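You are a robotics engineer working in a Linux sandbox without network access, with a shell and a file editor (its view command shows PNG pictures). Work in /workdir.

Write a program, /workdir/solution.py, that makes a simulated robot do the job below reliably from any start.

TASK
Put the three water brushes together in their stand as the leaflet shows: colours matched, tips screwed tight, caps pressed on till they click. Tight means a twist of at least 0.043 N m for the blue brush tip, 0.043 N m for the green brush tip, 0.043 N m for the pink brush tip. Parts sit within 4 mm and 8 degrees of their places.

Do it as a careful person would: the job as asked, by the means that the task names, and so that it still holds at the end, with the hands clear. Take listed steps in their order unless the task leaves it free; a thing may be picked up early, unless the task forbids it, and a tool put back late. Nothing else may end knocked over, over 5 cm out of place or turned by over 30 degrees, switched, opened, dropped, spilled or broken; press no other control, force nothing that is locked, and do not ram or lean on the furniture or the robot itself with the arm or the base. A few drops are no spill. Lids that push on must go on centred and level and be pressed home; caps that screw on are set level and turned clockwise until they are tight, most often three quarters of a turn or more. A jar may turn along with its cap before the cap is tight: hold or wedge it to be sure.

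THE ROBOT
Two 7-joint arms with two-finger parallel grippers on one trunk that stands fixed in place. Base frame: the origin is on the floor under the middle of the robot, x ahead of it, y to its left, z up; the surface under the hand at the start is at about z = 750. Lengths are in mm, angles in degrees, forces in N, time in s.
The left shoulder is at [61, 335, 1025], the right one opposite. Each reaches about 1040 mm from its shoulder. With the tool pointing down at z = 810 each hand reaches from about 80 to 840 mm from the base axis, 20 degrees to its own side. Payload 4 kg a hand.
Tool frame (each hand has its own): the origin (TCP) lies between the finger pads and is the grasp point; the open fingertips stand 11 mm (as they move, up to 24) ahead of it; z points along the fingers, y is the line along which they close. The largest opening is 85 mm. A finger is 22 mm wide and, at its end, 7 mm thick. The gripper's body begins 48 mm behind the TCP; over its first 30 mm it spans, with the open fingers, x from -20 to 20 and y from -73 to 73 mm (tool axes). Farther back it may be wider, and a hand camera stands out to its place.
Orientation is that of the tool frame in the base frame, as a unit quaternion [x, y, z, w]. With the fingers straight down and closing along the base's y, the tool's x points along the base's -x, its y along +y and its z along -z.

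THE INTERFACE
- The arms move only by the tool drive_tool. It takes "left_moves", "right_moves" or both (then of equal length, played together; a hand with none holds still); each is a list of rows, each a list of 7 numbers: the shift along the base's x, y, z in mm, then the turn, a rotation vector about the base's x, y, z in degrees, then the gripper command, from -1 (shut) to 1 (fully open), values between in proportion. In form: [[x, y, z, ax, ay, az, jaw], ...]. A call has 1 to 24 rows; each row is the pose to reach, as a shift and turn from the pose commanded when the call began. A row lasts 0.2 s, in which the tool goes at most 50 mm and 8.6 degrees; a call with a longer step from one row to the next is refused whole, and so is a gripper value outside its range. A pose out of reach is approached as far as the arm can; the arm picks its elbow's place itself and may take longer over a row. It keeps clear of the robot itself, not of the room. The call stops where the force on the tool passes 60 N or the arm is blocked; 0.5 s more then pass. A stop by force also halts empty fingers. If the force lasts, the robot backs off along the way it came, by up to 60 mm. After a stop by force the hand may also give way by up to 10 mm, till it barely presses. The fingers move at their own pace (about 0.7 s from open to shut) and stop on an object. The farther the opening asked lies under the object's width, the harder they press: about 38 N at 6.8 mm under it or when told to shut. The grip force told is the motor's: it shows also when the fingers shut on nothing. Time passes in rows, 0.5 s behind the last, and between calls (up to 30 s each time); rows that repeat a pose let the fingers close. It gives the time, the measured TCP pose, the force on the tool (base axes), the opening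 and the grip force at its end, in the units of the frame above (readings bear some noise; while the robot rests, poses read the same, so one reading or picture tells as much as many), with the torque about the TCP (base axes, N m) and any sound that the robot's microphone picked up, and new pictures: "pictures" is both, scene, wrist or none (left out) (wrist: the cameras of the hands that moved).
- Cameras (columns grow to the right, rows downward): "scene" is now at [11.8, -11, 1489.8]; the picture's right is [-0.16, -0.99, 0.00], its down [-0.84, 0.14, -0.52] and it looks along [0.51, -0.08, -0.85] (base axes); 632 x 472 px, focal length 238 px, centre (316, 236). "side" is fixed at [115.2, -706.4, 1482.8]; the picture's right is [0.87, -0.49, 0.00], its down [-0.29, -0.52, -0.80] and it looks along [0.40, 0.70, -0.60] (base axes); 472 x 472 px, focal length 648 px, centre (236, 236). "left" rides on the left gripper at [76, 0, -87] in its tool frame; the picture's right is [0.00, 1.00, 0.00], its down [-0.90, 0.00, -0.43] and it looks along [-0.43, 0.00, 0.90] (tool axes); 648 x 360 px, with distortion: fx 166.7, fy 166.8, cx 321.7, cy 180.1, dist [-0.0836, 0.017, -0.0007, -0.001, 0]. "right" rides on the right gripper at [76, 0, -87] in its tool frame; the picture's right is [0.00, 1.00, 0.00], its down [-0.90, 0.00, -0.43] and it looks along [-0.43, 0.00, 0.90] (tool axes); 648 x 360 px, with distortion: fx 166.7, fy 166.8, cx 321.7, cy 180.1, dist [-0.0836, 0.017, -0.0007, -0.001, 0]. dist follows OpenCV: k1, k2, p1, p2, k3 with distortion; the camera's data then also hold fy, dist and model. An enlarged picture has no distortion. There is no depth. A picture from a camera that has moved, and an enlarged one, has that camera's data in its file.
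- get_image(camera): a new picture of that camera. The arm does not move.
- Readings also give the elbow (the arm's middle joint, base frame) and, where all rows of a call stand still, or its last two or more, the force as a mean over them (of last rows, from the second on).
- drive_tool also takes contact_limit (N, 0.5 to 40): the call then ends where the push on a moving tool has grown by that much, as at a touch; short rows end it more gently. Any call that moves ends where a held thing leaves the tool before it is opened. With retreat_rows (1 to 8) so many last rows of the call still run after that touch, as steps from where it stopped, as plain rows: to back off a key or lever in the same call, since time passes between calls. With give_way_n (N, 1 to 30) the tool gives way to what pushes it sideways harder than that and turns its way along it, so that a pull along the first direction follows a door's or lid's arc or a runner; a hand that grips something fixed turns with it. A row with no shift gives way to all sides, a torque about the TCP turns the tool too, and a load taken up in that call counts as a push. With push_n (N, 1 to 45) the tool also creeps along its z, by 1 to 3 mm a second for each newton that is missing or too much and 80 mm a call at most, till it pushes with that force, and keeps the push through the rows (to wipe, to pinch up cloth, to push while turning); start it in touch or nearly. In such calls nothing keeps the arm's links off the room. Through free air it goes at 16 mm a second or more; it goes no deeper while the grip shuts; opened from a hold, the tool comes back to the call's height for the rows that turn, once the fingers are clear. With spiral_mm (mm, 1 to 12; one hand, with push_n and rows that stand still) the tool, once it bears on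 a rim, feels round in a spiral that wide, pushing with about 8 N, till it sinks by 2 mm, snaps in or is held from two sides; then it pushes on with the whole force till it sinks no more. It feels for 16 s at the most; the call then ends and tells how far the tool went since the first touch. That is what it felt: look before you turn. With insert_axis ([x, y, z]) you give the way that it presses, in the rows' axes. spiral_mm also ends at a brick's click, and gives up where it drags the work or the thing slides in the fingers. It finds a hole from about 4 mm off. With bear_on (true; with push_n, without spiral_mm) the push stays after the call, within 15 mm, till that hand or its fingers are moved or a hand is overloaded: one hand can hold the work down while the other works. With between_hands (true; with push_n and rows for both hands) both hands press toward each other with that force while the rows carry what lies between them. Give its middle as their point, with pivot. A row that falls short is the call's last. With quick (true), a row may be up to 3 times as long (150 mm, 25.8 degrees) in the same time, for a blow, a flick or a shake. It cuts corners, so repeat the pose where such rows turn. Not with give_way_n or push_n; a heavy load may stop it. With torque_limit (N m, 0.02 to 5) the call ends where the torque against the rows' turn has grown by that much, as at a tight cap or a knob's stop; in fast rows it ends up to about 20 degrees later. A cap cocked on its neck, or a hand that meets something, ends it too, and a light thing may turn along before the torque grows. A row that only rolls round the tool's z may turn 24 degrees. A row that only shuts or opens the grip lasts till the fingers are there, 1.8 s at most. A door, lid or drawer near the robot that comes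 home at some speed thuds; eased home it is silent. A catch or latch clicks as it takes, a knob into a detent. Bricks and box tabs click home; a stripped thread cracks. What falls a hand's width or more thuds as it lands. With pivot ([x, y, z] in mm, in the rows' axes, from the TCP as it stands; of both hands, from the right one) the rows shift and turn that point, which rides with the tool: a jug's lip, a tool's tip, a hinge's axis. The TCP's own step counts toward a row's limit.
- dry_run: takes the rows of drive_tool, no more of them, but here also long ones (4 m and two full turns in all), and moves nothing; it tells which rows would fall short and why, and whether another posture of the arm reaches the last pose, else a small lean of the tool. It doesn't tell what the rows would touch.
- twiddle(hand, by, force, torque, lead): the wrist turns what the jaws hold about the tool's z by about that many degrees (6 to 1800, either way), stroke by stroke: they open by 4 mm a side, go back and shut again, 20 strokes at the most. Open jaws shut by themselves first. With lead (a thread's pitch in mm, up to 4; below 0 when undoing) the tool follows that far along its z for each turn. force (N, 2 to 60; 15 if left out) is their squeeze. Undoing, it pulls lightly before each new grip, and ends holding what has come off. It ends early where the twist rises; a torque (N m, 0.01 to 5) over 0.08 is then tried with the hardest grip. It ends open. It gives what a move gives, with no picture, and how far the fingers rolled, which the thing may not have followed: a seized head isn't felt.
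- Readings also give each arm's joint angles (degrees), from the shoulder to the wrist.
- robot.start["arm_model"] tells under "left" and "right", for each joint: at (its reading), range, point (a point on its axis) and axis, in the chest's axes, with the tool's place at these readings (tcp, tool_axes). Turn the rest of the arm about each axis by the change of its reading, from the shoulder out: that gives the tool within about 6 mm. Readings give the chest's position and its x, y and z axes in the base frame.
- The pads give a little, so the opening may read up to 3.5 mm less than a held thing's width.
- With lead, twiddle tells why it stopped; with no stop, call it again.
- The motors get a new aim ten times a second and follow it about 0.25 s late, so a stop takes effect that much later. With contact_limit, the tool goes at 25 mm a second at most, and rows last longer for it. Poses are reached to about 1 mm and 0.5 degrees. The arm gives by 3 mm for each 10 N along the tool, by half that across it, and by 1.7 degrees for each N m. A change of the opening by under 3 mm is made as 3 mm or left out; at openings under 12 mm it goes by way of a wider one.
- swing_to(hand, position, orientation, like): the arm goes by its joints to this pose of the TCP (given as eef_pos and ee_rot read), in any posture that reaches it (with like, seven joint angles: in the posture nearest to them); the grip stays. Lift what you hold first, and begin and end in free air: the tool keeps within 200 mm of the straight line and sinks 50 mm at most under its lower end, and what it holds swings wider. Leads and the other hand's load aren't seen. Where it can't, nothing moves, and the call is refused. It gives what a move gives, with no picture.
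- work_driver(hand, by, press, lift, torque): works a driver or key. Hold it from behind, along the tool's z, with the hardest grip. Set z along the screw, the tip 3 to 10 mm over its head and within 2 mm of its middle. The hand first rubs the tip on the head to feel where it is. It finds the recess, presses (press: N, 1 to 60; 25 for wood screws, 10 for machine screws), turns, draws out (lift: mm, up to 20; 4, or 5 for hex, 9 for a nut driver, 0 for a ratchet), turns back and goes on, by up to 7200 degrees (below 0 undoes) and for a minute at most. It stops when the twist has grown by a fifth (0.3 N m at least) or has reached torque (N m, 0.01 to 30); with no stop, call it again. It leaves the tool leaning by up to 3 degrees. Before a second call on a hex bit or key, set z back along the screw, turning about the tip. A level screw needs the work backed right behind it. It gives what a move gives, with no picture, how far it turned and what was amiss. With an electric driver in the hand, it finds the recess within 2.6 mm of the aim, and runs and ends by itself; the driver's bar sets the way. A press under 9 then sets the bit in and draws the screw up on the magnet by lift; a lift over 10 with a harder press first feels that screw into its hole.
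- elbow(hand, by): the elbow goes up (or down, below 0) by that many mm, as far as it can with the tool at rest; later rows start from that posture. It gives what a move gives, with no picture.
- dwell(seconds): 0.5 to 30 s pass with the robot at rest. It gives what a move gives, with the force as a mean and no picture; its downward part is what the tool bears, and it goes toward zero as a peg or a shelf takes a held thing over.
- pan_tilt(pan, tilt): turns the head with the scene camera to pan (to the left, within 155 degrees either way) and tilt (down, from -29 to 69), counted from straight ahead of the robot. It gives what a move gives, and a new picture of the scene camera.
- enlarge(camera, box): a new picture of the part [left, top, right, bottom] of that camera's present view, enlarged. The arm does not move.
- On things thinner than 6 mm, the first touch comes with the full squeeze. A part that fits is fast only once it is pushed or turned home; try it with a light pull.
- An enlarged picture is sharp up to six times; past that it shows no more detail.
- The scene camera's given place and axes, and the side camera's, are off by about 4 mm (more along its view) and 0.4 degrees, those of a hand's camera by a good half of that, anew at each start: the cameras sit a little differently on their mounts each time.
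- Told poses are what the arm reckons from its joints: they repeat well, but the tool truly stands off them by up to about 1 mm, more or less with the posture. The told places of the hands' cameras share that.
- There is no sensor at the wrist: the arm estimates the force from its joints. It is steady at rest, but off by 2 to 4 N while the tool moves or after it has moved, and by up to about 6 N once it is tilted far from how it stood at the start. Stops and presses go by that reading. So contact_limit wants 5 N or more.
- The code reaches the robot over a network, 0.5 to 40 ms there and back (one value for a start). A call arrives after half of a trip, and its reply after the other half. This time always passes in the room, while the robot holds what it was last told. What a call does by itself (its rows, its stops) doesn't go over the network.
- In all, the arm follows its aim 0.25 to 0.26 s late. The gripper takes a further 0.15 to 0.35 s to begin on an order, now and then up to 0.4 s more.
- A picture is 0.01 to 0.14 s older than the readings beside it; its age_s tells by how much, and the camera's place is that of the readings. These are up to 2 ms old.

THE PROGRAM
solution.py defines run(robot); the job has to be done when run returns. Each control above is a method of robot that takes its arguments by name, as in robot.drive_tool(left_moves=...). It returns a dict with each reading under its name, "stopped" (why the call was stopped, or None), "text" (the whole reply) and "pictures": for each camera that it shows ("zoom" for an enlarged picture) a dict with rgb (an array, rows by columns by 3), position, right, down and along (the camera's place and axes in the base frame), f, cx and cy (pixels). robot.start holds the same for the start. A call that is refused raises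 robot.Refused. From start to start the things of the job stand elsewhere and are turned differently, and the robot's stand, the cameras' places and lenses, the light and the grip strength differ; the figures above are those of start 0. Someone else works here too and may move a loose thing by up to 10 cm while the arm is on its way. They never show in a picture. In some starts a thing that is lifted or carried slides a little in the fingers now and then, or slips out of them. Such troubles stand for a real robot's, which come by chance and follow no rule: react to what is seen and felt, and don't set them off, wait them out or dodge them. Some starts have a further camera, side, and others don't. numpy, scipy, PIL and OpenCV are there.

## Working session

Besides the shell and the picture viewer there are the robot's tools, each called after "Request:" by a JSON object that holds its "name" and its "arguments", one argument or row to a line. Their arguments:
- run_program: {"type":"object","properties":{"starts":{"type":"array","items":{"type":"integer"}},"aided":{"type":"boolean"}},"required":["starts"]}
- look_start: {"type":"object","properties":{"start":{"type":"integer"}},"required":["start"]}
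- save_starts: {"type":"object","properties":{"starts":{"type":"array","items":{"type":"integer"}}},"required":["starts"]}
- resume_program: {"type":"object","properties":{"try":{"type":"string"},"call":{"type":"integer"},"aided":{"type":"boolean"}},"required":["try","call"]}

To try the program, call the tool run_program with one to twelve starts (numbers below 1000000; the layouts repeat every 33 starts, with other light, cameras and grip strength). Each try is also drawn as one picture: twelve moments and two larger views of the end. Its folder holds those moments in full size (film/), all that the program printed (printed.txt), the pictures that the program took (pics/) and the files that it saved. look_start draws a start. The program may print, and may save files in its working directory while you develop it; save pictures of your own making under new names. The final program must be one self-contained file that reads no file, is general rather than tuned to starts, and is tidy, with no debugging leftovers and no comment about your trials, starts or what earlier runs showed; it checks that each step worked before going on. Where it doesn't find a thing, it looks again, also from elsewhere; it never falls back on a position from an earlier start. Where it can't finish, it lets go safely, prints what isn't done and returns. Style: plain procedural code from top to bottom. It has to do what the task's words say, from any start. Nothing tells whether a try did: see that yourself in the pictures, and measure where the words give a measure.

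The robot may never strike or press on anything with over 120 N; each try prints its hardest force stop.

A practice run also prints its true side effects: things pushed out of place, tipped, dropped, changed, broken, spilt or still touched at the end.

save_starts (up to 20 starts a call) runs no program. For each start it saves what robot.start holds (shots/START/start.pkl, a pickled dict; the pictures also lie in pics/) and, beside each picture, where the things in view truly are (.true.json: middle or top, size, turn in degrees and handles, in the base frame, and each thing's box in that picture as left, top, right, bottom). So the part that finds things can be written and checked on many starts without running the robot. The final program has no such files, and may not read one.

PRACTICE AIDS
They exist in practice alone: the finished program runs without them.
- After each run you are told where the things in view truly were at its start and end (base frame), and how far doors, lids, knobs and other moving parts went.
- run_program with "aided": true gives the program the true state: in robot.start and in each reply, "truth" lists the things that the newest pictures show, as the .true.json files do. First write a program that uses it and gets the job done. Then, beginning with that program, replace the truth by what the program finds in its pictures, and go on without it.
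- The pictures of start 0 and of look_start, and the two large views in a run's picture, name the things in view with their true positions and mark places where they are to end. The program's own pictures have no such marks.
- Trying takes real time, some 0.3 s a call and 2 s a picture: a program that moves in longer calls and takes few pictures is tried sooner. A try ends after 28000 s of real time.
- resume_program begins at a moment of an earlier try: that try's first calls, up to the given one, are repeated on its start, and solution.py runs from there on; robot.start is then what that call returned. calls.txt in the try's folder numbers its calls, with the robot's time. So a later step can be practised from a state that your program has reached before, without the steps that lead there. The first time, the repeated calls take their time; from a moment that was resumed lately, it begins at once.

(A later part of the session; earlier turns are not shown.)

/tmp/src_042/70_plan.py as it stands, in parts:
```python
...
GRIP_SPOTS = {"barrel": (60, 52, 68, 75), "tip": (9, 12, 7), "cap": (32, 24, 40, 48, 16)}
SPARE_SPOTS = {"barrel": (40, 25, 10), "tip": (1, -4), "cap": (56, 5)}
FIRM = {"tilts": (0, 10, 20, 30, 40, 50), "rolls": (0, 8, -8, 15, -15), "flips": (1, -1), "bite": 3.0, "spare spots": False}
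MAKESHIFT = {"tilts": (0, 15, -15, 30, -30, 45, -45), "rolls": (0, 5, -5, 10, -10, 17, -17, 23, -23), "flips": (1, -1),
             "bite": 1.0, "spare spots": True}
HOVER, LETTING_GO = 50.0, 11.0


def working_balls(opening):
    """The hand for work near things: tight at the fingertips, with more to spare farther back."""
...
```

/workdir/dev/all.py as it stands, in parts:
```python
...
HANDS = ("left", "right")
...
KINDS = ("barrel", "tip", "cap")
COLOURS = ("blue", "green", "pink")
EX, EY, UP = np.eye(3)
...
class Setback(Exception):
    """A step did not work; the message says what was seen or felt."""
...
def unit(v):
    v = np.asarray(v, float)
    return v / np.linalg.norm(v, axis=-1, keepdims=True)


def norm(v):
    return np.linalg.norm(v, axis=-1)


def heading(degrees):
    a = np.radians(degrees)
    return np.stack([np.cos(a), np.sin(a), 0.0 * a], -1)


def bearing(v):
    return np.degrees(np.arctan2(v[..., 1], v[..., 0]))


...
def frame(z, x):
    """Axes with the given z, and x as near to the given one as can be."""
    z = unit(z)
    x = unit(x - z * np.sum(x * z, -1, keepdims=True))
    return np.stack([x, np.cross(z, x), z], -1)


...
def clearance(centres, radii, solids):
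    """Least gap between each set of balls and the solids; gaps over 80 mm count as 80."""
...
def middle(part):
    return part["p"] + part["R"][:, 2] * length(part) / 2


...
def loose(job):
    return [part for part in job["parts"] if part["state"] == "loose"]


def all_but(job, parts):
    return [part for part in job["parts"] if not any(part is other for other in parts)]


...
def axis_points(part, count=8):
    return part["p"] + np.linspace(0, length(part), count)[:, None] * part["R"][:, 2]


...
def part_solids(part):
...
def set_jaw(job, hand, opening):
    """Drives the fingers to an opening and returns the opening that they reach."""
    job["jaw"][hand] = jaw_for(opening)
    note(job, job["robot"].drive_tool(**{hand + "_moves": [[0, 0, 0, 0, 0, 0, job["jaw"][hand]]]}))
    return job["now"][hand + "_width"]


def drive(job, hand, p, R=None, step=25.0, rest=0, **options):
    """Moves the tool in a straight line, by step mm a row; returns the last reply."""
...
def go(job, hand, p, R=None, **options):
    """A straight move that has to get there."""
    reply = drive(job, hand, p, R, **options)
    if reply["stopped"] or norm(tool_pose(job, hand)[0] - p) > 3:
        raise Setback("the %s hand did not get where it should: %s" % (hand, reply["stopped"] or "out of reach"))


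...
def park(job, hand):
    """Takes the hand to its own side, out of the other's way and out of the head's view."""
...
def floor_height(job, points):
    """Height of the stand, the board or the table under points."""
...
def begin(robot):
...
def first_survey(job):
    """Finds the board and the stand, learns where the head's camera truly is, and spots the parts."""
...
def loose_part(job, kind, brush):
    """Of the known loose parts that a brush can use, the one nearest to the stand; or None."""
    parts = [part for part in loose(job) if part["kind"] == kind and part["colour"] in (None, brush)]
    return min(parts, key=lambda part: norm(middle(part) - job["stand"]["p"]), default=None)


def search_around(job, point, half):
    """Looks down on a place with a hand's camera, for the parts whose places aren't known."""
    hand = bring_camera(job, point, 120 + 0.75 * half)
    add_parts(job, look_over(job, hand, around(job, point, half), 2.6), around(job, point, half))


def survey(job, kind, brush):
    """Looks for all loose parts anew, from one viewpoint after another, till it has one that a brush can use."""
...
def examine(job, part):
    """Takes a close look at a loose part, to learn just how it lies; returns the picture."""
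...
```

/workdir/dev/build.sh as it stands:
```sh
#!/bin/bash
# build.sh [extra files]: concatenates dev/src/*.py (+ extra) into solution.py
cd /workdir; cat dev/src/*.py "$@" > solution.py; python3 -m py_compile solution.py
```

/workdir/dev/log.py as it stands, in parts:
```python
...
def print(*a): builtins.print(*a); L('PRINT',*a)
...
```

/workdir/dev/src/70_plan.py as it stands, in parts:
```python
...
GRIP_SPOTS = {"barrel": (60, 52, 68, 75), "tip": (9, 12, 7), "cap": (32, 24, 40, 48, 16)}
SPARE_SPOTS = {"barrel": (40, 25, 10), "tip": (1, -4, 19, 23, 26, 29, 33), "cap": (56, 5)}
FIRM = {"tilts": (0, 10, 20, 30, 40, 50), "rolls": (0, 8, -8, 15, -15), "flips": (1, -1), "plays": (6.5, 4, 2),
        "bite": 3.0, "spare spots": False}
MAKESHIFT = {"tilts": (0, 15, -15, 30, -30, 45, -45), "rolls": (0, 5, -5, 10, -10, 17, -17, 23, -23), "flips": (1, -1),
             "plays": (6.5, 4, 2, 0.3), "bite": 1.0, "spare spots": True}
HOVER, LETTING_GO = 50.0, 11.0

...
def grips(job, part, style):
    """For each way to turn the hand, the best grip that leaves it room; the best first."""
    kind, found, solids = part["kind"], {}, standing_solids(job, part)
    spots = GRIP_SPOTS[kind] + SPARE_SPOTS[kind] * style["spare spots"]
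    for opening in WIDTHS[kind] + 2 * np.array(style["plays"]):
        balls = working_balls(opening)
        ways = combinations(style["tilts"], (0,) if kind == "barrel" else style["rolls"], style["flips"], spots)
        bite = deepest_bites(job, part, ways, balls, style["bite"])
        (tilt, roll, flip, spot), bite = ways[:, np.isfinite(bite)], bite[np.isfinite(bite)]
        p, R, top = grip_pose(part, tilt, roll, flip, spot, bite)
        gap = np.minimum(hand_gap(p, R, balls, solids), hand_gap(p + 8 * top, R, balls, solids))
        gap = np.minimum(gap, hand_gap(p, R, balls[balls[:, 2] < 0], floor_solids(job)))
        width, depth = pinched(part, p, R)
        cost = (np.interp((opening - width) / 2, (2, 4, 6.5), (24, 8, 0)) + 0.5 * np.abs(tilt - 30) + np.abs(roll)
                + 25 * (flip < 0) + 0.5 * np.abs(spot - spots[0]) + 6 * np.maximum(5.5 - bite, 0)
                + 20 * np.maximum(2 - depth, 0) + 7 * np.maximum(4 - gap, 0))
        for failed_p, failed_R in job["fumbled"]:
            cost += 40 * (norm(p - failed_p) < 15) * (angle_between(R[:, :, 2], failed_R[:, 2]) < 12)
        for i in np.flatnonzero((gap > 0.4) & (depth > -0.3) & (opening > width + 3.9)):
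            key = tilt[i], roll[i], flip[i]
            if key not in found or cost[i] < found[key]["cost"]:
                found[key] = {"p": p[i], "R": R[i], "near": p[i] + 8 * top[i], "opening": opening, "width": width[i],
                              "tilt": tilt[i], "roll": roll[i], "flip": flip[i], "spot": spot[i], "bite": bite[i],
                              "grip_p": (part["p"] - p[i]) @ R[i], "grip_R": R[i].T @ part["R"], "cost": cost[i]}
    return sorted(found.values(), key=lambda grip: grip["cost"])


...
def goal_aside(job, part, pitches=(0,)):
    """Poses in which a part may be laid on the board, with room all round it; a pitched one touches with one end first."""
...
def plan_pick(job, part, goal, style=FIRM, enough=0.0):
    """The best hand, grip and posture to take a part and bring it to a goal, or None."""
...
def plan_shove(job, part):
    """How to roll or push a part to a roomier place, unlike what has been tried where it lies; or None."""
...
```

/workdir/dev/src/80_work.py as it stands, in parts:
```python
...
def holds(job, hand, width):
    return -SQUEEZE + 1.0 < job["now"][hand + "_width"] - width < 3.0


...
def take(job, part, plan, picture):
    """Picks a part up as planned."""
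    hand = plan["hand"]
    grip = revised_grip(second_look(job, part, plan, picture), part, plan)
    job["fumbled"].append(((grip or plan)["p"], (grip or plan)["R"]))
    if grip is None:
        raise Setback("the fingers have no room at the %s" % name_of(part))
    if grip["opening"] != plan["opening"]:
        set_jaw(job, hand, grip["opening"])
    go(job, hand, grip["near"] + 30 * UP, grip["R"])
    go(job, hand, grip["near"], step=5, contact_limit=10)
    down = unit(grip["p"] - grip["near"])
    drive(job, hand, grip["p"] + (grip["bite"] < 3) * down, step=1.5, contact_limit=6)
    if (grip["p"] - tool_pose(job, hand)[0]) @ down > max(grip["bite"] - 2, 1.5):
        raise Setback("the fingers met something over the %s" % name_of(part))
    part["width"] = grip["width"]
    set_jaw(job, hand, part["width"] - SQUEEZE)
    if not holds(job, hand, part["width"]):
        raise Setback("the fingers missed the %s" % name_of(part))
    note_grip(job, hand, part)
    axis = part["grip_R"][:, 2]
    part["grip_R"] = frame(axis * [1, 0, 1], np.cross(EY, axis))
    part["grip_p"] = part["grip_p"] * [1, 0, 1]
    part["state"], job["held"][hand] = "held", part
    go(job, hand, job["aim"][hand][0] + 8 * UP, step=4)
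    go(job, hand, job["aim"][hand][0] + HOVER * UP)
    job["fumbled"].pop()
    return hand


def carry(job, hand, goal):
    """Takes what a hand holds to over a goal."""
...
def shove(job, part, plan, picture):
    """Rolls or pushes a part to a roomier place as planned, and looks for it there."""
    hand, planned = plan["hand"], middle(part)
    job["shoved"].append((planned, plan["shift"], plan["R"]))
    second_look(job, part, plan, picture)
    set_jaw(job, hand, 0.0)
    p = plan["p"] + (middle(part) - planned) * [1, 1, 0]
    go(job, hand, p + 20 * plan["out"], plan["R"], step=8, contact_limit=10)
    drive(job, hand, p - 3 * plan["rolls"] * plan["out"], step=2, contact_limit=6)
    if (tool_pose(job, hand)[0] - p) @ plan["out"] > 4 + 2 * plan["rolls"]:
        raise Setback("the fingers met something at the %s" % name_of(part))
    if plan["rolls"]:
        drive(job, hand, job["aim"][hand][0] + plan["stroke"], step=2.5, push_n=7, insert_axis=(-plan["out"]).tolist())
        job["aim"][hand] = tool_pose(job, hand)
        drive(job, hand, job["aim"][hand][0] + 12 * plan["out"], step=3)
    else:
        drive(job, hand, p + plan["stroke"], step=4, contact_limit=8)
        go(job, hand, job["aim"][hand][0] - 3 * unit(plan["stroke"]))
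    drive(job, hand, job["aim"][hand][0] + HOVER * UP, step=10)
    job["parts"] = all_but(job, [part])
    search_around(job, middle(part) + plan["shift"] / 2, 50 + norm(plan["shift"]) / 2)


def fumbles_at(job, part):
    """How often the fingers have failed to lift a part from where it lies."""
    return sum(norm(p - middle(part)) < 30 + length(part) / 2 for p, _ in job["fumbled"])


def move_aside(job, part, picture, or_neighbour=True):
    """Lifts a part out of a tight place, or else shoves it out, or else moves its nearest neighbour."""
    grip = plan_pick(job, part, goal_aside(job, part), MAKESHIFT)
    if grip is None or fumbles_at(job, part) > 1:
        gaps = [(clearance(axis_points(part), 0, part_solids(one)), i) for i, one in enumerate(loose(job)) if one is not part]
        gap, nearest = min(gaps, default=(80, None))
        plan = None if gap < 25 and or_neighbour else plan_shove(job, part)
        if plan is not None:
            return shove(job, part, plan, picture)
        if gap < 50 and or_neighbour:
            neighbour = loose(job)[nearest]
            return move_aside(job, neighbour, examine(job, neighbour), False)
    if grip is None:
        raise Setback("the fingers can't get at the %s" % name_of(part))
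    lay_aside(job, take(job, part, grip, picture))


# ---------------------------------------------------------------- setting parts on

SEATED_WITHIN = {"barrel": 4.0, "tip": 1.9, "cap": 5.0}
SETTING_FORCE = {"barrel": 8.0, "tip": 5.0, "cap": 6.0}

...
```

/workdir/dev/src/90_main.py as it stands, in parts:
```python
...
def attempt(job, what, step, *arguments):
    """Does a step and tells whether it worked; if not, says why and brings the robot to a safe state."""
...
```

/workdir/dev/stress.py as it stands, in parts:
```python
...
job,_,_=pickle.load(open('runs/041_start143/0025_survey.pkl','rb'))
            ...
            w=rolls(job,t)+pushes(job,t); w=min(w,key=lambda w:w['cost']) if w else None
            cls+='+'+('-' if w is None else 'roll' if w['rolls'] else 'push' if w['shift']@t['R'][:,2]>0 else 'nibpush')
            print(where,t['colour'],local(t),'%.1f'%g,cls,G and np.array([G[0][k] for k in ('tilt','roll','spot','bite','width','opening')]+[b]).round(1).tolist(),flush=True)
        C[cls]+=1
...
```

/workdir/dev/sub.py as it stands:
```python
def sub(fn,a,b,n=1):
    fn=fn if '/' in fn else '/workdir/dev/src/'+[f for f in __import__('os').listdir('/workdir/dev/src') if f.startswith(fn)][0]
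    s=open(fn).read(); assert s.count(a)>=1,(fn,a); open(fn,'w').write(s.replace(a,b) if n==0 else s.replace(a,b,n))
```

```bash
cd /workdir && dev/g.sh 046 176 "plan shove green" 2 12 | cut -c1-200; sed -n '/c5[5-7][0-9] /p' runs/046_start176/log.txt | cut -c1-200 | tail -12; sed -n 556,572p runs/046_start176/calls.txt; sed -n 36,75p dev/src/30_move.py
```

```text
 829.0 c552  plan green tip NONE
 829.0 c552  plan green tip right t30 r0 f1 s-4 b5.0 o13 64
 829.0 c552  plan shove green tip [367.4  42.  753.4] ('right', 'push', array([-19. ,  23.2,  -0. ]), array([  0.,   0., -10.]), array([ 0.,  0., 10.]), -101)
 849.6 c558   second look green tip 0.87 err[-0.1  0.2 -0.5] tilt 102/102 [ 0.6 -1.1  0.2]
 858.8 c563  PRINT The tip of the green brush: the right hand did not get where it should: out of reach.
 871.8 c572  look on brush tip blue False
 886.6 c587  searched [674.9  39.  762. ] 190 missing [('tip', 'blue')]
 896.5 c594  searched [441.5 116.3 762. ] 190 missing [('tip', 'blue')]
 906.7 c601  searched [ 753.2 -194.2  762. ] 190 missing [('tip', 'blue')]
 908.5 c604  searched [701.   49.6 804. ] 110 missing [('tip', 'blue')]
 919.7 c612  searched [596.8 243.9 762. ] 190 missing [('tip', 'blue')]
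 923.8 c617  searched [880.1 -38.4 762. ] 190 missing [('tip', 'blue')]
 928.6 c624  searched [576.1 -60.2 762. ] 190 missing [('tip', 'blue')]
 829.0 c552  examine green tip 0.80 err[-0.6  1.  -1.6] tilt 103/102
 829.0 c552  plan green tip NONE
 829.0 c552  plan green tip right t30 r0 f1 s-4 b5.0 o13 64
 829.0 c552  plan shove green tip [367.4  42.  753.4] ('right', 'push', array([-19. ,  23.2,  -0. ]), array([  0.,   0., -10.]), array([ 0.,  0., 10.]), -101)
 849.6 c558   second look green tip 0.87 err[-0.1  0.2 -0.5] tilt 102/102 [ 0.6 -1.1  0.2]
 858.8 c563  do_step SETBACK the right hand did not get where it should: out of reach
 858.8 c563  PRINT The tip of the green brush: the right hand did not get where it should: out of reach.
 871.8 c572  check_brush SETBACK the blue tip is not in its place
 871.8 c572  look on brush tip blue False
556 849.6 s swing_to
557 849.6 s enlarge
558 849.7 s enlarge
559 851.3 s drive_tool
560 853.0 s drive_tool
561 855.8 s drive_tool
562 858.1 s drive_tool
563 858.8 s drive_tool
564 860.3 s dwell
565 862.2 s drive_tool
566 864.9 s swing_to
567 867.3 s swing_to
568 870.1 s swing_to
569 871.8 s swing_to
570 871.9 s enlarge
571 871.9 s enlarge
572 871.9 s enlarge
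def drive(job, hand, p, R=None, step=25.0, rest=0, **options):
    """Moves the tool in a straight line, by step mm a row; returns the last reply."""
    p0, R0 = job["aim"][hand]
    R = R0 if R is None else R
    shift, swing = p - p0, rotvec(R @ R0.T)
    count = int(max(norm(shift) / step, norm(swing) / 6)) + 1
    calls = -(-count // (24 - rest))
    count = -(-count // calls)
    shares = np.minimum(np.arange(1, count + rest + 1), count)[:, None] / (count * calls)
    rows = np.c_[shares * shift, shares * swing, np.full(len(shares), job["jaw"][hand])].tolist()
    for call in range(calls):
        reply = note(job, job["robot"].drive_tool(**{hand + "_moves": rows}, **options))
        if reply["stopped"]:
            break
    at, axes = tool_pose(job, hand)
    if reply["stopped"] or norm(at - p) > 6 or norm(rotvec(axes @ R.T)) > 3:
        share = (at - p0) @ shift / max(shift @ shift, 1e-6)
        on_line = p0 + share * shift, from_rotvec(np.clip(share, 0, 1) * swing) @ R0
        close = norm(at - on_line[0]) < 2.5 and norm(rotvec(axes @ on_line[1].T)) < 1.5
        job["aim"][hand] = on_line if close else (at, axes)
    else:
        job["aim"][hand] = p, R
    return reply


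def go(job, hand, p, R=None, **options):
    """A straight move that has to get there."""
    reply = drive(job, hand, p, R, **options)
    if reply["stopped"] or norm(tool_pose(job, hand)[0] - p) > 3:
        raise Setback("the %s hand did not get where it should: %s" % (hand, reply["stopped"] or "out of reach"))


def between(q0, q1, count):
    return q0[..., None, :] + np.linspace(0, 1, count)[:, None] * (q1 - q0)[..., None, :]


def find_way(job, hand, goal, margin=18.0):
    """Postures that lead to the goal through free air, keeping the tool near its straight line; or None."""
    arm, start, balls = job["arm"][hand], joints(job, hand), tool_balls(job, hand)
    ends = chain(arm, [start, goal])[0][:, 7]
```

```bash
cd /workdir && python3 - <<'E'
exec(open('/workdir/dev/sub.py').read())
sub('70','''SPARE_SPOTS = {"barrel": (40, 25, 10), "tip": (1, -4, 19, 23, 26, 29, 33), "cap": (56, 5)}
FIRM = {"tilts": (0, 10, 20, 30, 40, 50), "rolls": (0, 8, -8, 15, -15), "flips": (1, -1), "plays": (6.5, 4, 2),
        "bite": 3.0, "spare spots": False}
MAKESHIFT = {"tilts": (0, 15, -15, 30, -30, 45, -45), "rolls": (0, 5, -5, 10, -10, 17, -17, 23, -23), "flips": (1, -1),
             "plays": (6.5, 4, 2, 0.3), "bite": 1.0, "spare spots": True}
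''','''SPARE_SPOTS = {"barrel": (40, 25, 10), "tip": (1, -4), "cap": (56, 5)}
FIRM = {"spots": GRIP_SPOTS, "tilts": (0, 10, 20, 30, 40, 50), "rolls": (0, 8, -8, 15, -15), "flips": (1, -1),
        "plays": (6.5, 4, 2), "bite": 3.0}
MAKESHIFT = FIRM | {"spots": {kind: GRIP_SPOTS[kind] + SPARE_SPOTS[kind] for kind in KINDS}, "bite": 1.0,
                    "tilts": (0, 15, -15, 30, -30, 45, -45), "rolls": (0, 5, -5, 10, -10, 17, -17, 23, -23)}
BY_THE_CONE = MAKESHIFT | {"spots": {"tip": (19, 21, 23, 25, 27, 29, 31)}, "plays": (4, 2, 0.5)}
NARROWEST_HOLD = 9.5
''')
sub('70','''    spots = GRIP_SPOTS[kind] + SPARE_SPOTS[kind] * style["spare spots"]
''','''    spots = style["spots"][kind]
''')
sub('70','''(depth > -0.3) & (opening > width + 3.9)):''','''(depth > -0.3) & (width > NARROWEST_HOLD) & (opening > width + 3.9)):''')
sub('70','''"opening": opening, "width": width[i],
                              "tilt": tilt[i], "roll": roll[i], "flip": flip[i], "spot": spot[i], "bite": bite[i],
''','''"opening": opening, "width": width[i],
                              "tilt": tilt[i], "roll": roll[i], "flip": flip[i], "spot": spot[i], "bite": bite[i],
                              "shallow": depth[i] < 1.5,
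''')
sub('80','''    if not holds(job, hand, part["width"]):
        raise Setback("the fingers missed''','''    if not holds(job, hand, part["width"]) or job["now"][hand + "_grip_force"] < 1.5:
        raise Setback("the fingers missed''')
sub('80','''        go(job, hand, job["aim"][hand][0] - 3 * unit(plan["stroke"]))''','''        drive(job, hand, job["aim"][hand][0] - 3 * unit(plan["stroke"]))''')
sub('80','''    """Lifts a part out of a tight place, or else shoves it out, or else moves its nearest neighbour."""
    grip = plan_pick(job, part, goal_aside(job, part), MAKESHIFT)
    if grip is None or fumbles_at(job, part) > 1:
        gaps = [(clearance(axis_points(part), 0, part_solids(one)), i) for i, one in enumerate(loose(job)) if one is not part]
        gap, nearest = min(gaps, default=(80, None))
        plan = None if gap < 25 and or_neighbour else plan_shove(job, part)
        if plan is not None:
            return shove(job, part, plan, picture)
        if gap < 50 and or_neighbour:
            neighbour = loose(job)[nearest]
            return move_aside(job, neighbour, examine(job, neighbour), False)
    if grip is None:
''','''    """Lifts a part out of a tight place, or else shoves it out, or else moves its nearest neighbour.

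    A shallow grip, or one on a tip's cone, is tried only where there is no other way or shoving has not helped.
    """
    goal, fumbles = goal_aside(job, part), fumbles_at(job, part)
    grip = plan_pick(job, part, goal, MAKESHIFT)
    if grip is None or grip["shallow"] or fumbles > 1:
        gaps = [(clearance(axis_points(part), 0, part_solids(one)), i) for i, one in enumerate(loose(job)) if one is not part]
        gap, nearest = min(gaps, default=(80, None))
        if part["kind"] == "tip" and (grip is None or fumbles % 2):
            grip = plan_pick(job, part, goal, BY_THE_CONE) or grip
        in_vain = grip is not None and shoves_at(job, part) > fumbles + 1
        plan = None if in_vain or gap < 25 and or_neighbour else plan_shove(job, part)
        if plan is not None:
            return shove(job, part, plan, picture)
        if gap < 50 and or_neighbour and not in_vain:
            neighbour = loose(job)[nearest]
            return move_aside(job, neighbour, examine(job, neighbour), False)
    if grip is None:
''')
sub('80','''def move_aside(job''','''def shoves_at(job, part):
    """How often a part has been shoved at the place where it still lies."""
    return sum(norm(p - middle(part)) < 12 for p, _, _ in job["shoved"])


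def move_aside(job''')
E
grep -n "spare spots\|SPARE_SPOTS" dev/src/*.py; sed -n 1,14p dev/src/70_plan.py; sed -n '/^def grips/,/^def approaches/p' dev/src/70_plan.py
python3 - <<'E'
s=open('/workdir/dev/stress.py').read()
s=s.replace("cls+='+'+(","cone=grips(job,t,BY_THE_CONE); cls+='+cone' if cone else ''; cls+='+'+(")
s=s.replace("            print(where,t['colour']","            if w is None: print(where,t['colour']").replace('b>=1.9','b>=1.5')
open('/workdir/dev/stress.py','w').write(s)
E
time python3 dev/stress.py 70 corner rim 2>&1 | sed 's/np.float64//g; s/array//g' | cut -c1-220
```

```text
dev/src/70_plan.py:9:SPARE_SPOTS = {"barrel": (40, 25, 10), "tip": (1, -4), "cap": (56, 5)}
dev/src/70_plan.py:12:MAKESHIFT = FIRM | {"spots": {kind: GRIP_SPOTS[kind] + SPARE_SPOTS[kind] for kind in KINDS}, "bite": 1.0,


# ---------------------------------------------------------------- planning grips and placings
# A grip takes a part across its axis. Its tilt leans the hand toward the part's upper end, so that the
# hand points as far below the level once the part stands upright. Its bite is how far the pads pass the axis.
# A firm grip is good for setting a part on; a makeshift one only for getting it out of a tight place.

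GRIP_SPOTS = {"barrel": (60, 52, 68, 75), "tip": (9, 12, 7), "cap": (32, 24, 40, 48, 16)}
SPARE_SPOTS = {"barrel": (40, 25, 10), "tip": (1, -4), "cap": (56, 5)}
FIRM = {"spots": GRIP_SPOTS, "tilts": (0, 10, 20, 30, 40, 50), "rolls": (0, 8, -8, 15, -15), "flips": (1, -1),
        "plays": (6.5, 4, 2), "bite": 3.0}
MAKESHIFT = FIRM | {"spots": {kind: GRIP_SPOTS[kind] + SPARE_SPOTS[kind] for kind in KINDS}, "bite": 1.0,
                    "tilts": (0, 15, -15, 30, -30, 45, -45), "rolls": (0, 5, -5, 10, -10, 17, -17, 23, -23)}
BY_THE_CONE = MAKESHIFT | {"spots": {"tip": (19, 21, 23, 25, 27, 29, 31)}, "plays": (4, 2, 0.5)}
def grips(job, part, style):
    """For each way to turn the hand, the best grip that leaves it room; the best first."""
    kind, found, solids = part["kind"], {}, standing_solids(job, part)
    spots = style["spots"][kind]
    for opening in WIDTHS[kind] + 2 * np.array(style["plays"]):
        balls = working_balls(opening)
        ways = combinations(style["tilts"], (0,) if kind == "barrel" else style["rolls"], style["flips"], spots)
        bite = deepest_bites(job, part, ways, balls, style["bite"])
        (tilt, roll, flip, spot), bite = ways[:, np.isfinite(bite)], bite[np.isfinite(bite)]
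        p, R, top = grip_pose(part, tilt, roll, flip, spot, bite)
        gap = np.minimum(hand_gap(p, R, balls, solids), hand_gap(p + 8 * top, R, balls, solids))
        gap = np.minimum(gap, hand_gap(p, R, balls[balls[:, 2] < 0], floor_solids(job)))
        width, depth = pinched(part, p, R)
        cost = (np.interp((opening - width) / 2, (2, 4, 6.5), (24, 8, 0)) + 0.5 * np.abs(tilt - 30) + np.abs(roll)
                + 25 * (flip < 0) + 0.5 * np.abs(spot - spots[0]) + 6 * np.maximum(5.5 - bite, 0)
                + 20 * np.maximum(2 - depth, 0) + 7 * np.maximum(4 - gap, 0))
        for failed_p, failed_R in job["fumbled"]:
            cost += 40 * (norm(p - failed_p) < 15) * (angle_between(R[:, :, 2], failed_R[:, 2]) < 12)
        for i in np.flatnonzero((gap > 0.4) & (depth > -0.3) & (width > NARROWEST_HOLD) & (opening > width + 3.9)):
            key = tilt[i], roll[i], flip[i]
            if key not in found or cost[i] < found[key]["cost"]:
                found[key] = {"p": p[i], "R": R[i], "near": p[i] + 8 * top[i], "opening": opening, "width": width[i],
                              "tilt": tilt[i], "roll": roll[i], "flip": flip[i], "spot": spot[i], "bite": bite[i],
                              "shallow": depth[i] < 1.5,
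                              "grip_p": (part["p"] - p[i]) @ R[i], "grip_R": R[i].T @ part["R"], "cost": cost[i]}
    return sorted(found.values(), key=lambda grip: grip["cost"])


def approaches(job, hand, p, R, rise, opening):
corner {'good': 56, 'none+nibpush': 1, 'weak+roll': 4, 'weak+cone+roll': 4, 'none+cone+nibpush': 1, 'none+cone+push': 1, 'weak+push': 3}
rim {'good': 43, 'none+cone+roll': 4, 'weak+roll': 10, 'none+roll': 4, 'weak+nibpush': 1, 'weak+cone+roll': 6, 'weak+push': 2}
real	2m3.120s
user	1m55.051s
sys	0m7.040s
```

```bash
cd /workdir; cat > dev/exp14.py <<'E'


def _where(job, colour):
    t = [t for t in G['newest'] if colour + ' brush tip' in t['name']]
    return ((np.array(t[0]['centre']) - job['board']['p']) @ job['board']['R']) if t else None


def _place(job, colour, xy, angle):
    if loose_part(job, 'tip', colour) is None: survey(job, 'tip', colour)
    part = loose_part(job, 'tip', colour)
    picture = examine(job, part)
    B = job['board']
    axis = B['R'] @ heading(angle)
    p = B['p'] + B['R'] @ np.r_[xy, 0]
    p[2] = job['table_z'] + 6.5
    goal = {'p': p[None], 'R': frame(axis, UP)[None], 'cost': np.zeros(1), 'entry': None, 'rise': 50.0}
    grip = plan_pick(job, part, goal, BY_THE_CONE | {'spots': {'tip': (27, 29, 31)}, 'rolls': (0,), 'tilts': (0, -15)})
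    if grip is None: raise Setback('no grip to place')
    hand = take(job, part, grip, picture)
    carry(job, hand, goal)
    drive(job, hand, job['aim'][hand][0] - 51 * UP, step=3, contact_limit=6)
    job['held'].pop(hand); part['state'] = 'loose'
    set_jaw(job, hand, 13.5)
    drive(job, hand, job['aim'][hand][0] + 60 * UP, step=6)
    job['parts'] = all_but(job, [part])
    search_around(job, p, 60)
    job['fumbled'].clear(); job['shoved'].clear()
    part = loose_part(job, 'tip', colour)
    builtins.print('placed', colour, _where(job, colour), part and ((part['p'] - B['p']) @ B['R'], int(bearing(part['R'][:, 2] @ B['R']))))


def _get(job, colour):
    for _ in range(4):
        if loose_part(job, 'tip', colour) is None: survey(job, 'tip', colour)
        part = loose_part(job, 'tip', colour)
        picture = examine(job, part)
        if floor_height(job, middle(part)) > job['table_z'] + 5 and (middle(part) - job['board']['p']) @ job['board']['R'][:, 0] > 20:
            return
        move_aside(job, part, picture)
    raise Setback('four rounds')


def _run(robot):
    job = begin(robot)
    first_survey(job)
    rng = np.random.default_rng(int(abs(robot.start['left_eef_pos'][0]) * 10))
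    for i in range(7):
        colour = COLOURS[i % 3]
        side = rng.choice([-1, 1]); off = rng.uniform(12, 35)
        y = -side * rng.uniform(226, 234) if i % 2 else rng.uniform(-170, 170)
        if attempt(job, 'place', _place, colour, [-6.5 * np.cos(np.radians(off)) - 1.5, y], side * (90 + off)):
            n = 0
            while n < 4 and not attempt(job, 'get', _get, colour): n += 1
            builtins.print(' ->', n, 'setbacks', len(job['shoved']), 'shoves', _where(job, colour))
            if n == 4: break
    for hand in HANDS: park(job, hand)
E
dev/build.sh dev/log.py dev/exp14.py
```

```text
(no output)
```

Request:
{"name": "run_program", "arguments": {
  "starts": [96,218,205,227],
  "aided": true
}}

```text
start 96: the program ran to its end; ended at 869 s after 544 calls; force stops 0; side effects: none; picture: runs/047_start96/film.png
truly, at the start (base frame, mm): water brush stand middle [570.0, 100.0, 780.0], turned -90.0 degrees; blue brush barrel middle [445.0, 96.0, 770.0], turned 89.0 degrees; green brush barrel middle [495.0, 96.0, 770.0], turned 89.0 degrees; pink brush barrel middle [395.0, 96.0, 770.0], turned 89.0 degrees; blue brush tip middle [583.0, 258.0, 769.0], turned 8.0 degrees; water brush cap middle [573.0, -34.0, 771.0], turned -40.0 degrees; green brush tip middle [357.0, 23.0, 767.0], turned 147.0 degrees; water brush cap middle [610.0, -110.0, 771.0], turned 13.0 degrees; pink brush tip middle [513.0, 229.0, 767.0], turned -68.0 degrees; water brush cap middle [468.0, -137.0, 769.0], turned 155.0 degrees; water brush drawing board middle [615.0, 100.0, 762.0], turned -90.0 degrees; leaflet middle [772.0, 100.0, 895.0], turned -90.0 degrees
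truly, at the end (base frame, mm): water brush stand middle [570.0, 100.0, 780.0], turned -90.0 degrees; blue brush barrel middle [445.0, 96.0, 770.0], turned 89.0 degrees; green brush barrel middle [495.0, 96.0, 770.0], turned 89.0 degrees; pink brush barrel middle [397.0, 240.0, 770.0], turned 58.0 degrees; blue brush tip middle [475.0, 222.0, 769.0], turned -2.0 degrees; water brush cap middle [573.0, -34.0, 771.0], turned -40.0 degrees; green brush tip middle [396.0, -17.0, 769.0], turned -63.0 degrees; water brush cap middle [610.0, -110.0, 771.0], turned 13.0 degrees; pink brush tip middle [473.0, -18.0, 767.0], turned 65.0 degrees; water brush cap middle [468.0, -137.0, 769.0], turned 155.0 degrees
placed blue [-17.1  97.7  -6.5] (array([-7.3, 81.4, -6. ]), 121)
 -> 0 setbacks 1 shoves [ 39.  119.6   6.5]
placed green [-18.9 214.7  -6.5] (array([ -7.3, 234. ,  -6.5]), -123)
get: the fingers have no room at the green tip.
 -> 1 setbacks 1 shoves [  58.6 -120.5    6.5]
placed pink [ -18.4 -108.3   -7.5] (array([ -8.7, -85.9,  -3.3]), -114)
get: the fingers have no room at the pink tip.
 -> 1 setbacks 0 shoves [119.  118.4   4.5]
placed blue [-16.9 206.7  -6.5] (array([ -8. , 225.8,  -6.4]), -116)
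 -> 0 setbacks 1 shoves [ 39.  138.6   6.5]
placed green [-17.  114.7  -6.5] (array([-8. , 96.8, -6.3]), 113)
 -> 0 setbacks 1 shoves [  40.6 -119.4    6.5]
placed pink [ -20.5 -207.3   -7.5] (array([  -8. , -226.4,   -3.3]), 121)
get: the fingers have no room at the pink tip.
 -> 1 setbacks 0 shoves [ 117.6 -120.6    4.5]
placed blue [-16.3 -34.3  -6.5] (array([ -8.4, -15.5,  -7.5]), -115)
 -> 0 setbacks 1 shoves [120.  119.4   6.5]
robot time 869, cpu 89, calls 544

start 218: the program ran to its end; ended at 681 s after 407 calls; force stops 0; side effects: none; picture: runs/047_start218/film.png
truly, at the start (base frame, mm): water brush stand middle [470.0, 150.0, 780.0], turned -90.0 degrees; blue brush barrel middle [345.0, 145.0, 770.0], turned 89.0 degrees; green brush barrel middle [395.0, 145.0, 770.0], turned 89.0 degrees; pink brush barrel middle [295.0, 145.0, 770.0], turned 89.0 degrees; blue brush tip middle [525.0, 362.0, 769.0], turned -60.0 degrees; water brush cap middle [321.0, -13.0, 771.0], turned -54.0 degrees; green brush tip middle [278.0, 227.0, 767.0], turned -73.0 degrees; water brush cap middle [450.0, -73.0, 771.0], turned -167.0 degrees; pink brush tip middle [329.0, 231.0, 767.0], turned -133.0 degrees; water brush cap middle [282.0, 52.0, 771.0], turned -158.0 degrees; leaflet middle [672.0, 150.0, 895.0], turned -90.0 degrees; water brush drawing board middle [515.0, 150.0, 762.0], turned -90.0 degrees
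truly, at the end (base frame, mm): water brush stand middle [470.0, 150.0, 780.0], turned -90.0 degrees; blue brush barrel middle [345.0, 146.0, 770.0], turned 89.0 degrees; green brush barrel middle [395.0, 146.0, 770.0], turned 89.0 degrees; pink brush barrel middle [295.0, 146.0, 770.0], turned 89.0 degrees; blue brush tip middle [375.0, 32.0, 769.0], turned -152.0 degrees; water brush cap middle [321.0, -13.0, 771.0], turned -54.0 degrees; green brush tip middle [376.0, 290.0, 769.0], turned -146.0 degrees; water brush cap middle [450.0, -73.0, 771.0], turned -167.0 degrees; pink brush tip middle [297.0, 291.0, 767.0], turned -115.0 degrees; water brush cap middle [282.0, 52.0, 771.0], turned -158.0 degrees
placed blue [-16.7 -11.9  -5.6] (array([ -9.1, -29.4,  -5.6]), 114)
 -> 0 setbacks 1 shoves [120.6 138.9   7.4]
place: no grip to place.
placed pink [ -16.9 -136.9   -6.6] (array([ -10.7, -115.9,   -2.7]), -107)
get: the fingers have no room at the pink tip.
 -> 1 setbacks 1 shoves [ 41.6 139.    5.4]
placed blue [ -14.  -206.9   -5.6] (array([  -9.5, -226.1,   -4.2]), 104)
 -> 0 setbacks 1 shoves [118.5 119.9   7.4]
place: no grip to place.
placed pink [ -20.  -208.9   -6.6] (array([  -8.1, -228.4,   -3.1]), 122)
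 -> 0 setbacks 0 shoves [ 41.6 140.    5.4]
placed blue [-15.5 110.1  -5.6] (array([-10. ,  91.2,  -5.2]), 107)
 -> 0 setbacks 1 shoves [ 119.2 -119.1    7.4]
robot time 681, cpu 78, calls 407

start 205: the program ran to its end; ended at 1014 s after 573 calls; force stops 0; side effects: none; picture: runs/047_start205/film.png
truly, at the start (base frame, mm): water brush stand middle [520.0, 100.0, 780.0], turned -90.0 degrees; blue brush barrel middle [395.0, 96.0, 770.0], turned 89.0 degrees; green brush barrel middle [445.0, 96.0, 770.0], turned 89.0 degrees; pink brush barrel middle [345.0, 96.0, 770.0], turned 89.0 degrees; blue brush tip middle [306.0, 68.0, 769.0], turned -150.0 degrees; water brush cap middle [371.0, 12.0, 771.0], turned -47.0 degrees; green brush tip middle [342.0, 174.0, 768.0], turned 157.0 degrees; water brush cap middle [561.0, -118.0, 771.0], turned -14.0 degrees; pink brush tip middle [386.0, 173.0, 768.0], turned -94.0 degrees; water brush cap middle [351.0, -44.0, 771.0], turned -143.0 degrees; water brush drawing board middle [565.0, 100.0, 762.0], turned -90.0 degrees; leaflet middle [722.0, 100.0, 895.0], turned -90.0 degrees
truly, at the end (base frame, mm): water brush stand middle [520.0, 100.0, 780.0], turned -90.0 degrees; blue brush barrel middle [395.0, 96.0, 770.0], turned 89.0 degrees; green brush barrel middle [445.0, 96.0, 770.0], turned 89.0 degrees; pink brush barrel middle [345.0, 96.0, 770.0], turned 89.0 degrees; blue brush tip middle [347.0, 219.0, 769.0], turned -63.0 degrees; water brush cap middle [372.0, 12.0, 771.0], turned -47.0 degrees; green brush tip middle [424.0, -20.0, 769.0], turned -30.0 degrees; water brush cap middle [561.0, -118.0, 771.0], turned -14.0 degrees; pink brush tip middle [424.0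, 219.0, 767.0], turned -35.0 degrees; water brush cap middle [351.0, -44.0, 771.0], turned -143.0 degrees
placed blue [-16.3 103.2  -4. ] (array([-8.6, 84.7, -5.1]), 113)
 -> 0 setbacks 1 shoves [ 41.6 159.3   9. ]
placed green [ -19.7 -208.8   -4. ] (array([  -8.5, -226.3,   -4.1]), 122)
get: the fingers have no room at the green tip.
get: the fingers have no room at the green tip.
 -> 2 setbacks 2 shoves [ 118.2 -139.5    9. ]
placed pink [-18.3 123.2  -5. ] (array([ -7.8, 103.9,   2.2]), 116)
get: the fingers missed the pink tip.
 -> 1 setbacks 0 shoves [98.7 99.4  7. ]
placed blue [-13.5 210.2  -4. ] (array([ -8.2, 230. ,  -4.2]), -103)
 -> 0 setbacks 1 shoves [ 38.7 140.3   9. ]
placed green [-18.  -27.8  -4. ] (array([ -8.2, -10.4,  -4.7]), -118)
get: the fingers have no room at the green tip.
 -> 1 setbacks 1 shoves [ 119.1 -118.5    9. ]
placed pink [-20.5 211.2  -5. ] (array([ -8.9, 229.3,  -1.5]), -122)
get: the fingers met something over the pink tip.
 -> 1 setbacks 0 shoves [118.7 120.5   7. ]
placed blue [-16.3 115.2  -4. ] (array([ -8.2, 133.3,  -4.3]), -114)
 -> 0 setbacks 1 shoves [ 41.7 120.3   9. ]
robot time 1014, cpu 101, calls 573

start 227: the program ran to its end; ended at 789 s after 556 calls; force stops 0; side effects: wb green tip on the floor; picture: runs/047_start227/film.png
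truly, at the start (base frame, mm): water brush stand middle [470.0, 50.0, 780.0], turned -90.0 degrees; blue brush barrel middle [345.0, 46.0, 770.0], turned 89.0 degrees; green brush barrel middle [395.0, 46.0, 770.0], turned 89.0 degrees; pink brush barrel middle [295.0, 46.0, 770.0], turned 89.0 degrees; blue brush tip middle [326.0, 147.0, 769.0], turned -20.0 degrees; water brush cap middle [355.0, -176.0, 771.0], turned -106.0 degrees; green brush tip middle [265.0, -5.0, 769.0], turned -44.0 degrees; water brush cap middle [470.0, -107.0, 771.0], turned -93.0 degrees; pink brush tip middle [461.0, 218.0, 768.0], turned -163.0 degrees; water brush cap middle [257.0, 48.0, 771.0], turned 137.0 degrees; leaflet middle [672.0, 50.0, 895.0], turned -90.0 degrees; water brush drawing board middle [515.0, 50.0, 762.0], turned -90.0 degrees
truly, at the end (base frame, mm): water brush stand middle [470.0, 50.0, 780.0], turned -90.0 degrees; blue brush barrel middle [345.0, 46.0, 770.0], turned 89.0 degrees; green brush barrel middle [395.0, 46.0, 770.0], turned 89.0 degrees; pink brush barrel middle [295.0, 46.0, 770.0], turned 89.0 degrees; blue brush tip middle [332.0, 167.0, 769.0], turned -153.0 degrees; water brush cap middle [355.0, -176.0, 771.0], turned -106.0 degrees; green brush tip middle [594.0, 528.0, 6.0], turned 36.0 degrees; water brush cap middle [470.0, -107.0, 771.0], turned -93.0 degrees; pink brush tip middle [461.0, 217.0, 767.0], turned -110.0 degrees; water brush cap middle [257.0, 48.0, 771.0], turned 137.0 degrees
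place: no grip to place.
placed green [ -17.  -211.8   -6. ] (array([  -9.2, -230.5,   -4.2]), 113)
 -> 0 setbacks 1 shoves [  59.5 -140.3    7. ]
place: no grip to place.
placed blue [ -15.  -211.8   -6. ] (array([  -5.9, -229.5,   -5.4]), 116)
 -> 0 setbacks 2 shoves [ 80.  118.6   7. ]
placed green [-13.  121.1  -7. ] (array([-10.8, 100.9,  -2.9]), 102)
get: it was not found.
get: it was not found.
get: it was not found.
get: it was not found.
 -> 4 setbacks 1 shoves [ 344.1  478.1 -756. ]
robot time 789, cpu 107, calls 556
```

```bash
cd /workdir && grep -hE "plan shove" -A3 runs/047*/log.txt | grep -E "plan shove|examine|drive_tool 7" | cut -c1-175 | sed 's/array//g; s/  */ /g' | head -70; echo; grep -n "placed green \[-13" -A16 runs/047_start227/log.txt | cut -c1-210
```

```text
 80.9 c50 plan shove blue tip [289.5 202.1 756.1] ('left', 'roll', ([-3.7, -1.6, 0. ]), ([ 0., 0., -10.]), ([ 0., 0., 10.]), -94)
 99.7 c60 drive_tool 7 [282.0, 185.9, 786.8] [2.5, 0.0, 8.4] 0.0
 254.8 c150 plan shove green tip [ 284.8 -110.6 755.6] ('right', 'push', ([ 18.4, -51.8, -0. ]), ([ 0., 0., -10.]), ([ 0., 0., 10.]), -95)
 288.8 c167 examine green tip 0.83 err[ 1.2 -1.2 -1.1] tilt 90/91
 288.8 c167 plan shove green tip [ 310.2 -147.2 754.9] ('right', 'roll', ([ -8.3, -12.5, 0. ]), ([ 0., 0., -10.]), ([ 0., 0., 10.]), -110)
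 321.0 c176 drive_tool 7 [309.5, -172.8, 786.8] [-2.2, 2.1, 4.9] 0.0
 533.9 c301 plan shove blue tip [291.9 308.8 755.7] ('right', 'push', ([ 1.2, 55. , -0. ]), ([ 0., 0., -10.]), ([ 0., 0., 10.]), -112)
 578.0 c323 examine blue tip 0.79 err[-1. -1. -0.3] tilt 88/93
 704.1 c393 plan shove green tip [287.7 71. 757.5] ('left', 'roll', ([-3.5, 1.9, -0. ]), ([ 0., 0., -10.]), ([ 0., 0., 10.]), -90)
 722.1 c403 drive_tool 7 [284.4, 88.2, 786.5] [4.2, 0.2, 3.2] 0.0
 937.7 c528 plan shove blue tip [289.7 213.9 756.3] ('left', 'roll', ([-3.6, 1.6, -0. ]), ([ 0., 0., -10.]), ([ 0., 0., 10.]), -93)
 954.1 c538 drive_tool 7 [284.6, 229.0, 786.5] [3.7, 1.5, 3.9] 0.0
 68.0 c46 plan shove blue tip [238.5 139.1 756.1] ('left', 'roll', ([-3.6, -1.7, 0. ]), ([ 0., 0., -10.]), ([ 0., 0., 10.]), -90)
 88.2 c56 drive_tool 7 [233.5, 124.1, 786.7] [0.5, 2.1, 6.8] 0.0
 187.5 c125 plan shove pink tip [238.3 13.8 755.1] ('left', 'push', ([ -2.2, -29.9, 0. ]), ([-0.8, -2.5, -9.7]), ([ 0., 0., 10.]), -41)
 218.9 c143 examine pink tip 0.81 err[-0.6 0.6 0.5] tilt 100/101
 304.5 c191 plan shove blue tip [241.7 -56.2 756.3] ('right', 'push', ([ 0.7, -55. , -0. ]), ([ 0., 0., -10.]), ([ 0., 0., 10.]), -113)
 333.6 c209 examine blue tip 0.81 err[0.4 0.5 0.1] tilt 93/91
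 590.4 c358 plan shove blue tip [239.4 261.4 755. ] ('right', 'roll', ([-3.8, -1.3, 0. ]), ([ 0., 0., -10.]), ([ 0., 0., 10.]), -94)
 619.6 c370 drive_tool 7 [234.2, 247.0, 787.5] [0.2, 0.4, 6.1] 0.0
 80.5 c53 plan shove green tip [ 236.1 -164. 756.1] ('left', 'push', ([ 10.3, -54. , -0. ]), ([ 0., 0., -10.]), ([ 0., 0., 10.]), -106)
 130.2 c77 examine green tip 0.79 err[ 0.4 -0.7 0.5] tilt 89/91
 241.6 c142 plan shove blue tip [ 239.1 -164.5 756.5] ('right', 'roll', ([-3.6, -1.8, 0. ]), ([ 1.2, -2.3, -9.7]), ([ 0., 0., 10.]), -85)
 259.4 c153 drive_tool 7 [234.7, -181.0, 786.1] [2.1, -2.0, 5.8] 0.0
 269.5 c162 plan shove blue tip [ 236.4 -166.3 756.3] ('left', 'push', ([ 12.7, -53.5, -0. ]), ([ 0., 0., -10.]), ([ 0., 0., 10.]), -103)
 335.9 c188 examine blue tip 0.85 err[ 0.1 -0.8 -0.2] tilt 90/91
 423.0 c240 plan shove green tip [237.2 169.8 753.7] ('right', 'push', ([ 2., 160., 0.]), ([-0.6, 2.5, -9.7]), ([ 0., 0., 10.]), -115)
 69.2 c50 plan shove blue tip [338.1 200.1 756.1] ('left', 'roll', ([-3.4, -2.1, 0. ]), ([-1.4, 2.2, -9.7]), ([ 0., 0., 10.]), -81)
 83.2 c58 drive_tool 7 [334.4, 186.3, 786.7] [1.3, 2.5, 6.2] 0.0
 209.8 c138 plan shove green tip [335.8 318.6 755.5] ('left', 'push', ([19. , 51.6, -0. ]), ([ 0., 0., -10.]), ([ 0., 0., 10.]), -111)
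 253.1 c159 examine green tip 0.83 err[-0.6 0.5 -0.3] tilt 103/102
 387.9 c230 plan shove pink tip [336.2 -4.5 754.3] None
 453.6 c273 plan shove blue tip [338.5 310.7 755.6] ('left', 'push', ([11.9, 53.7, -0. ]), ([ 0., 0., -10.]), ([ 0., 0., 10.]), -118)
 484.3 c289 examine blue tip 0.82 err[-0.4 1.7 -0.7] tilt 91/93
 581.4 c344 plan shove green tip [338.4 218.5 755.1] ('left', 'roll', ([-3.7, -1.6, 0. ]), ([-1.1, 2.4, -9.7]), ([ 0., 0., 10.]), -83)
 598.1 c354 drive_tool 7 [333.7, 201.7, 786.7] [3.7, 0.1, 5.0] 0.0
 764.2 c473 plan shove blue tip [338.6 68.4 755.5] ('left', 'roll', ([-3.6, 1.7, -0. ]), ([ 0., 0., -10.]), ([ 0., 0., 10.]), -84)
 777.8 c482 drive_tool 7 [334.6, 83.4, 786.4] [3.8, -0.2, 5.5] 0.0
 789.5 c493 plan shove blue tip [335.4 70.2 755.3] None
 795.6 c497 examine pink barrel 0.84 err[ 0.1 0.4 -0.8] tilt 90/90
 831.7 c521 plan shove blue tip [335.5 70.8 755.5] None
```

```bash
cd /workdir && sed -n '/c2[2-6][0-9] /p' runs/047_start227/log.txt | cut -c1-220; ls runs/047_start227/pics | grep png | awk -F_ '$1>255 && $1<300' | tr '\n' ' '; ls runs/047_start227/*.pkl | tr '\n' ' '
```

```text
 387.8 c222   second look green tip 0.90 err[-0.1 -0.2  0.2] tilt 91/91 [-0.2 -0.6  0.4]
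 387.8 c222   revised t0 r0 f1 s27 b5.0 o8
 396.0 c228  taken green tip w 11.5 f 19.9 [-27.    0.   19.2] [10. -0. -0.]
 401.3 c230     drive_tool  stopped in row 18 (right hand): touch  [238.0, 170.3, 780.9] [0.9, -0.9, 0.1] 11.5
 421.0 c237  searched [244.3 144.5 756.5] 60 missing []
 423.0 c240  examine green tip 0.79 err[-1.8  0.8 -1.3] tilt 106/102
 423.0 c240  plan green tip right t-15 r-17 f1 s-4 b2.5 o13 200
 423.0 c240  plan shove green tip [237.2 169.8 753.7] ('right', 'push', array([  2., 160.,   0.]), array([-0.6,  2.5, -9.7]), array([ 0.,  0., 10.]), -115)
 446.8 c247   second look green tip 0.85 err[-0.4  0.9 -0.3] tilt 101/102 [ 1.1 -0.   0.4]
 453.0 c251     drive_tool   thud, thud, thud, thud [238.7, 209.1, 778.0] [2.0, 0.3, 0.2] 0.0
 481.4 c260  searched [239.5 249.8 754.7] 130.0 missing [('tip', 'green')]
256_zoom.png 272_zoom.png 275_zoom.png 276_zoom.png 283_zoom.png 284_zoom.png 297_zoom.png 298_zoom.png runs/047_start227/0023_survey.pkl runs/047_start227/0026_examine.pkl runs/047_start227/0031_examine.pkl runs/047_start227/0053_examine.pkl runs/047_start227/0077_examine.pkl runs/047_start227/0103_examine.pkl runs/047_start227/0109_examine.pkl runs/047_start227/0115_examine.pkl runs/047_start227/0142_examine.pkl runs/047_start227/0162_examine.pkl runs/047_start227/0188_examine.pkl runs/047_start227/0212_examine.pkl runs/047_start227/0218_examine.pkl runs/047_start227/0240_examine.pkl runs/047_start227/0332_fail.pkl runs/047_start227/0411_fail.pkl runs/047_start227/0479_fail.pkl runs/047_start227/0553_fail.pkl 
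```

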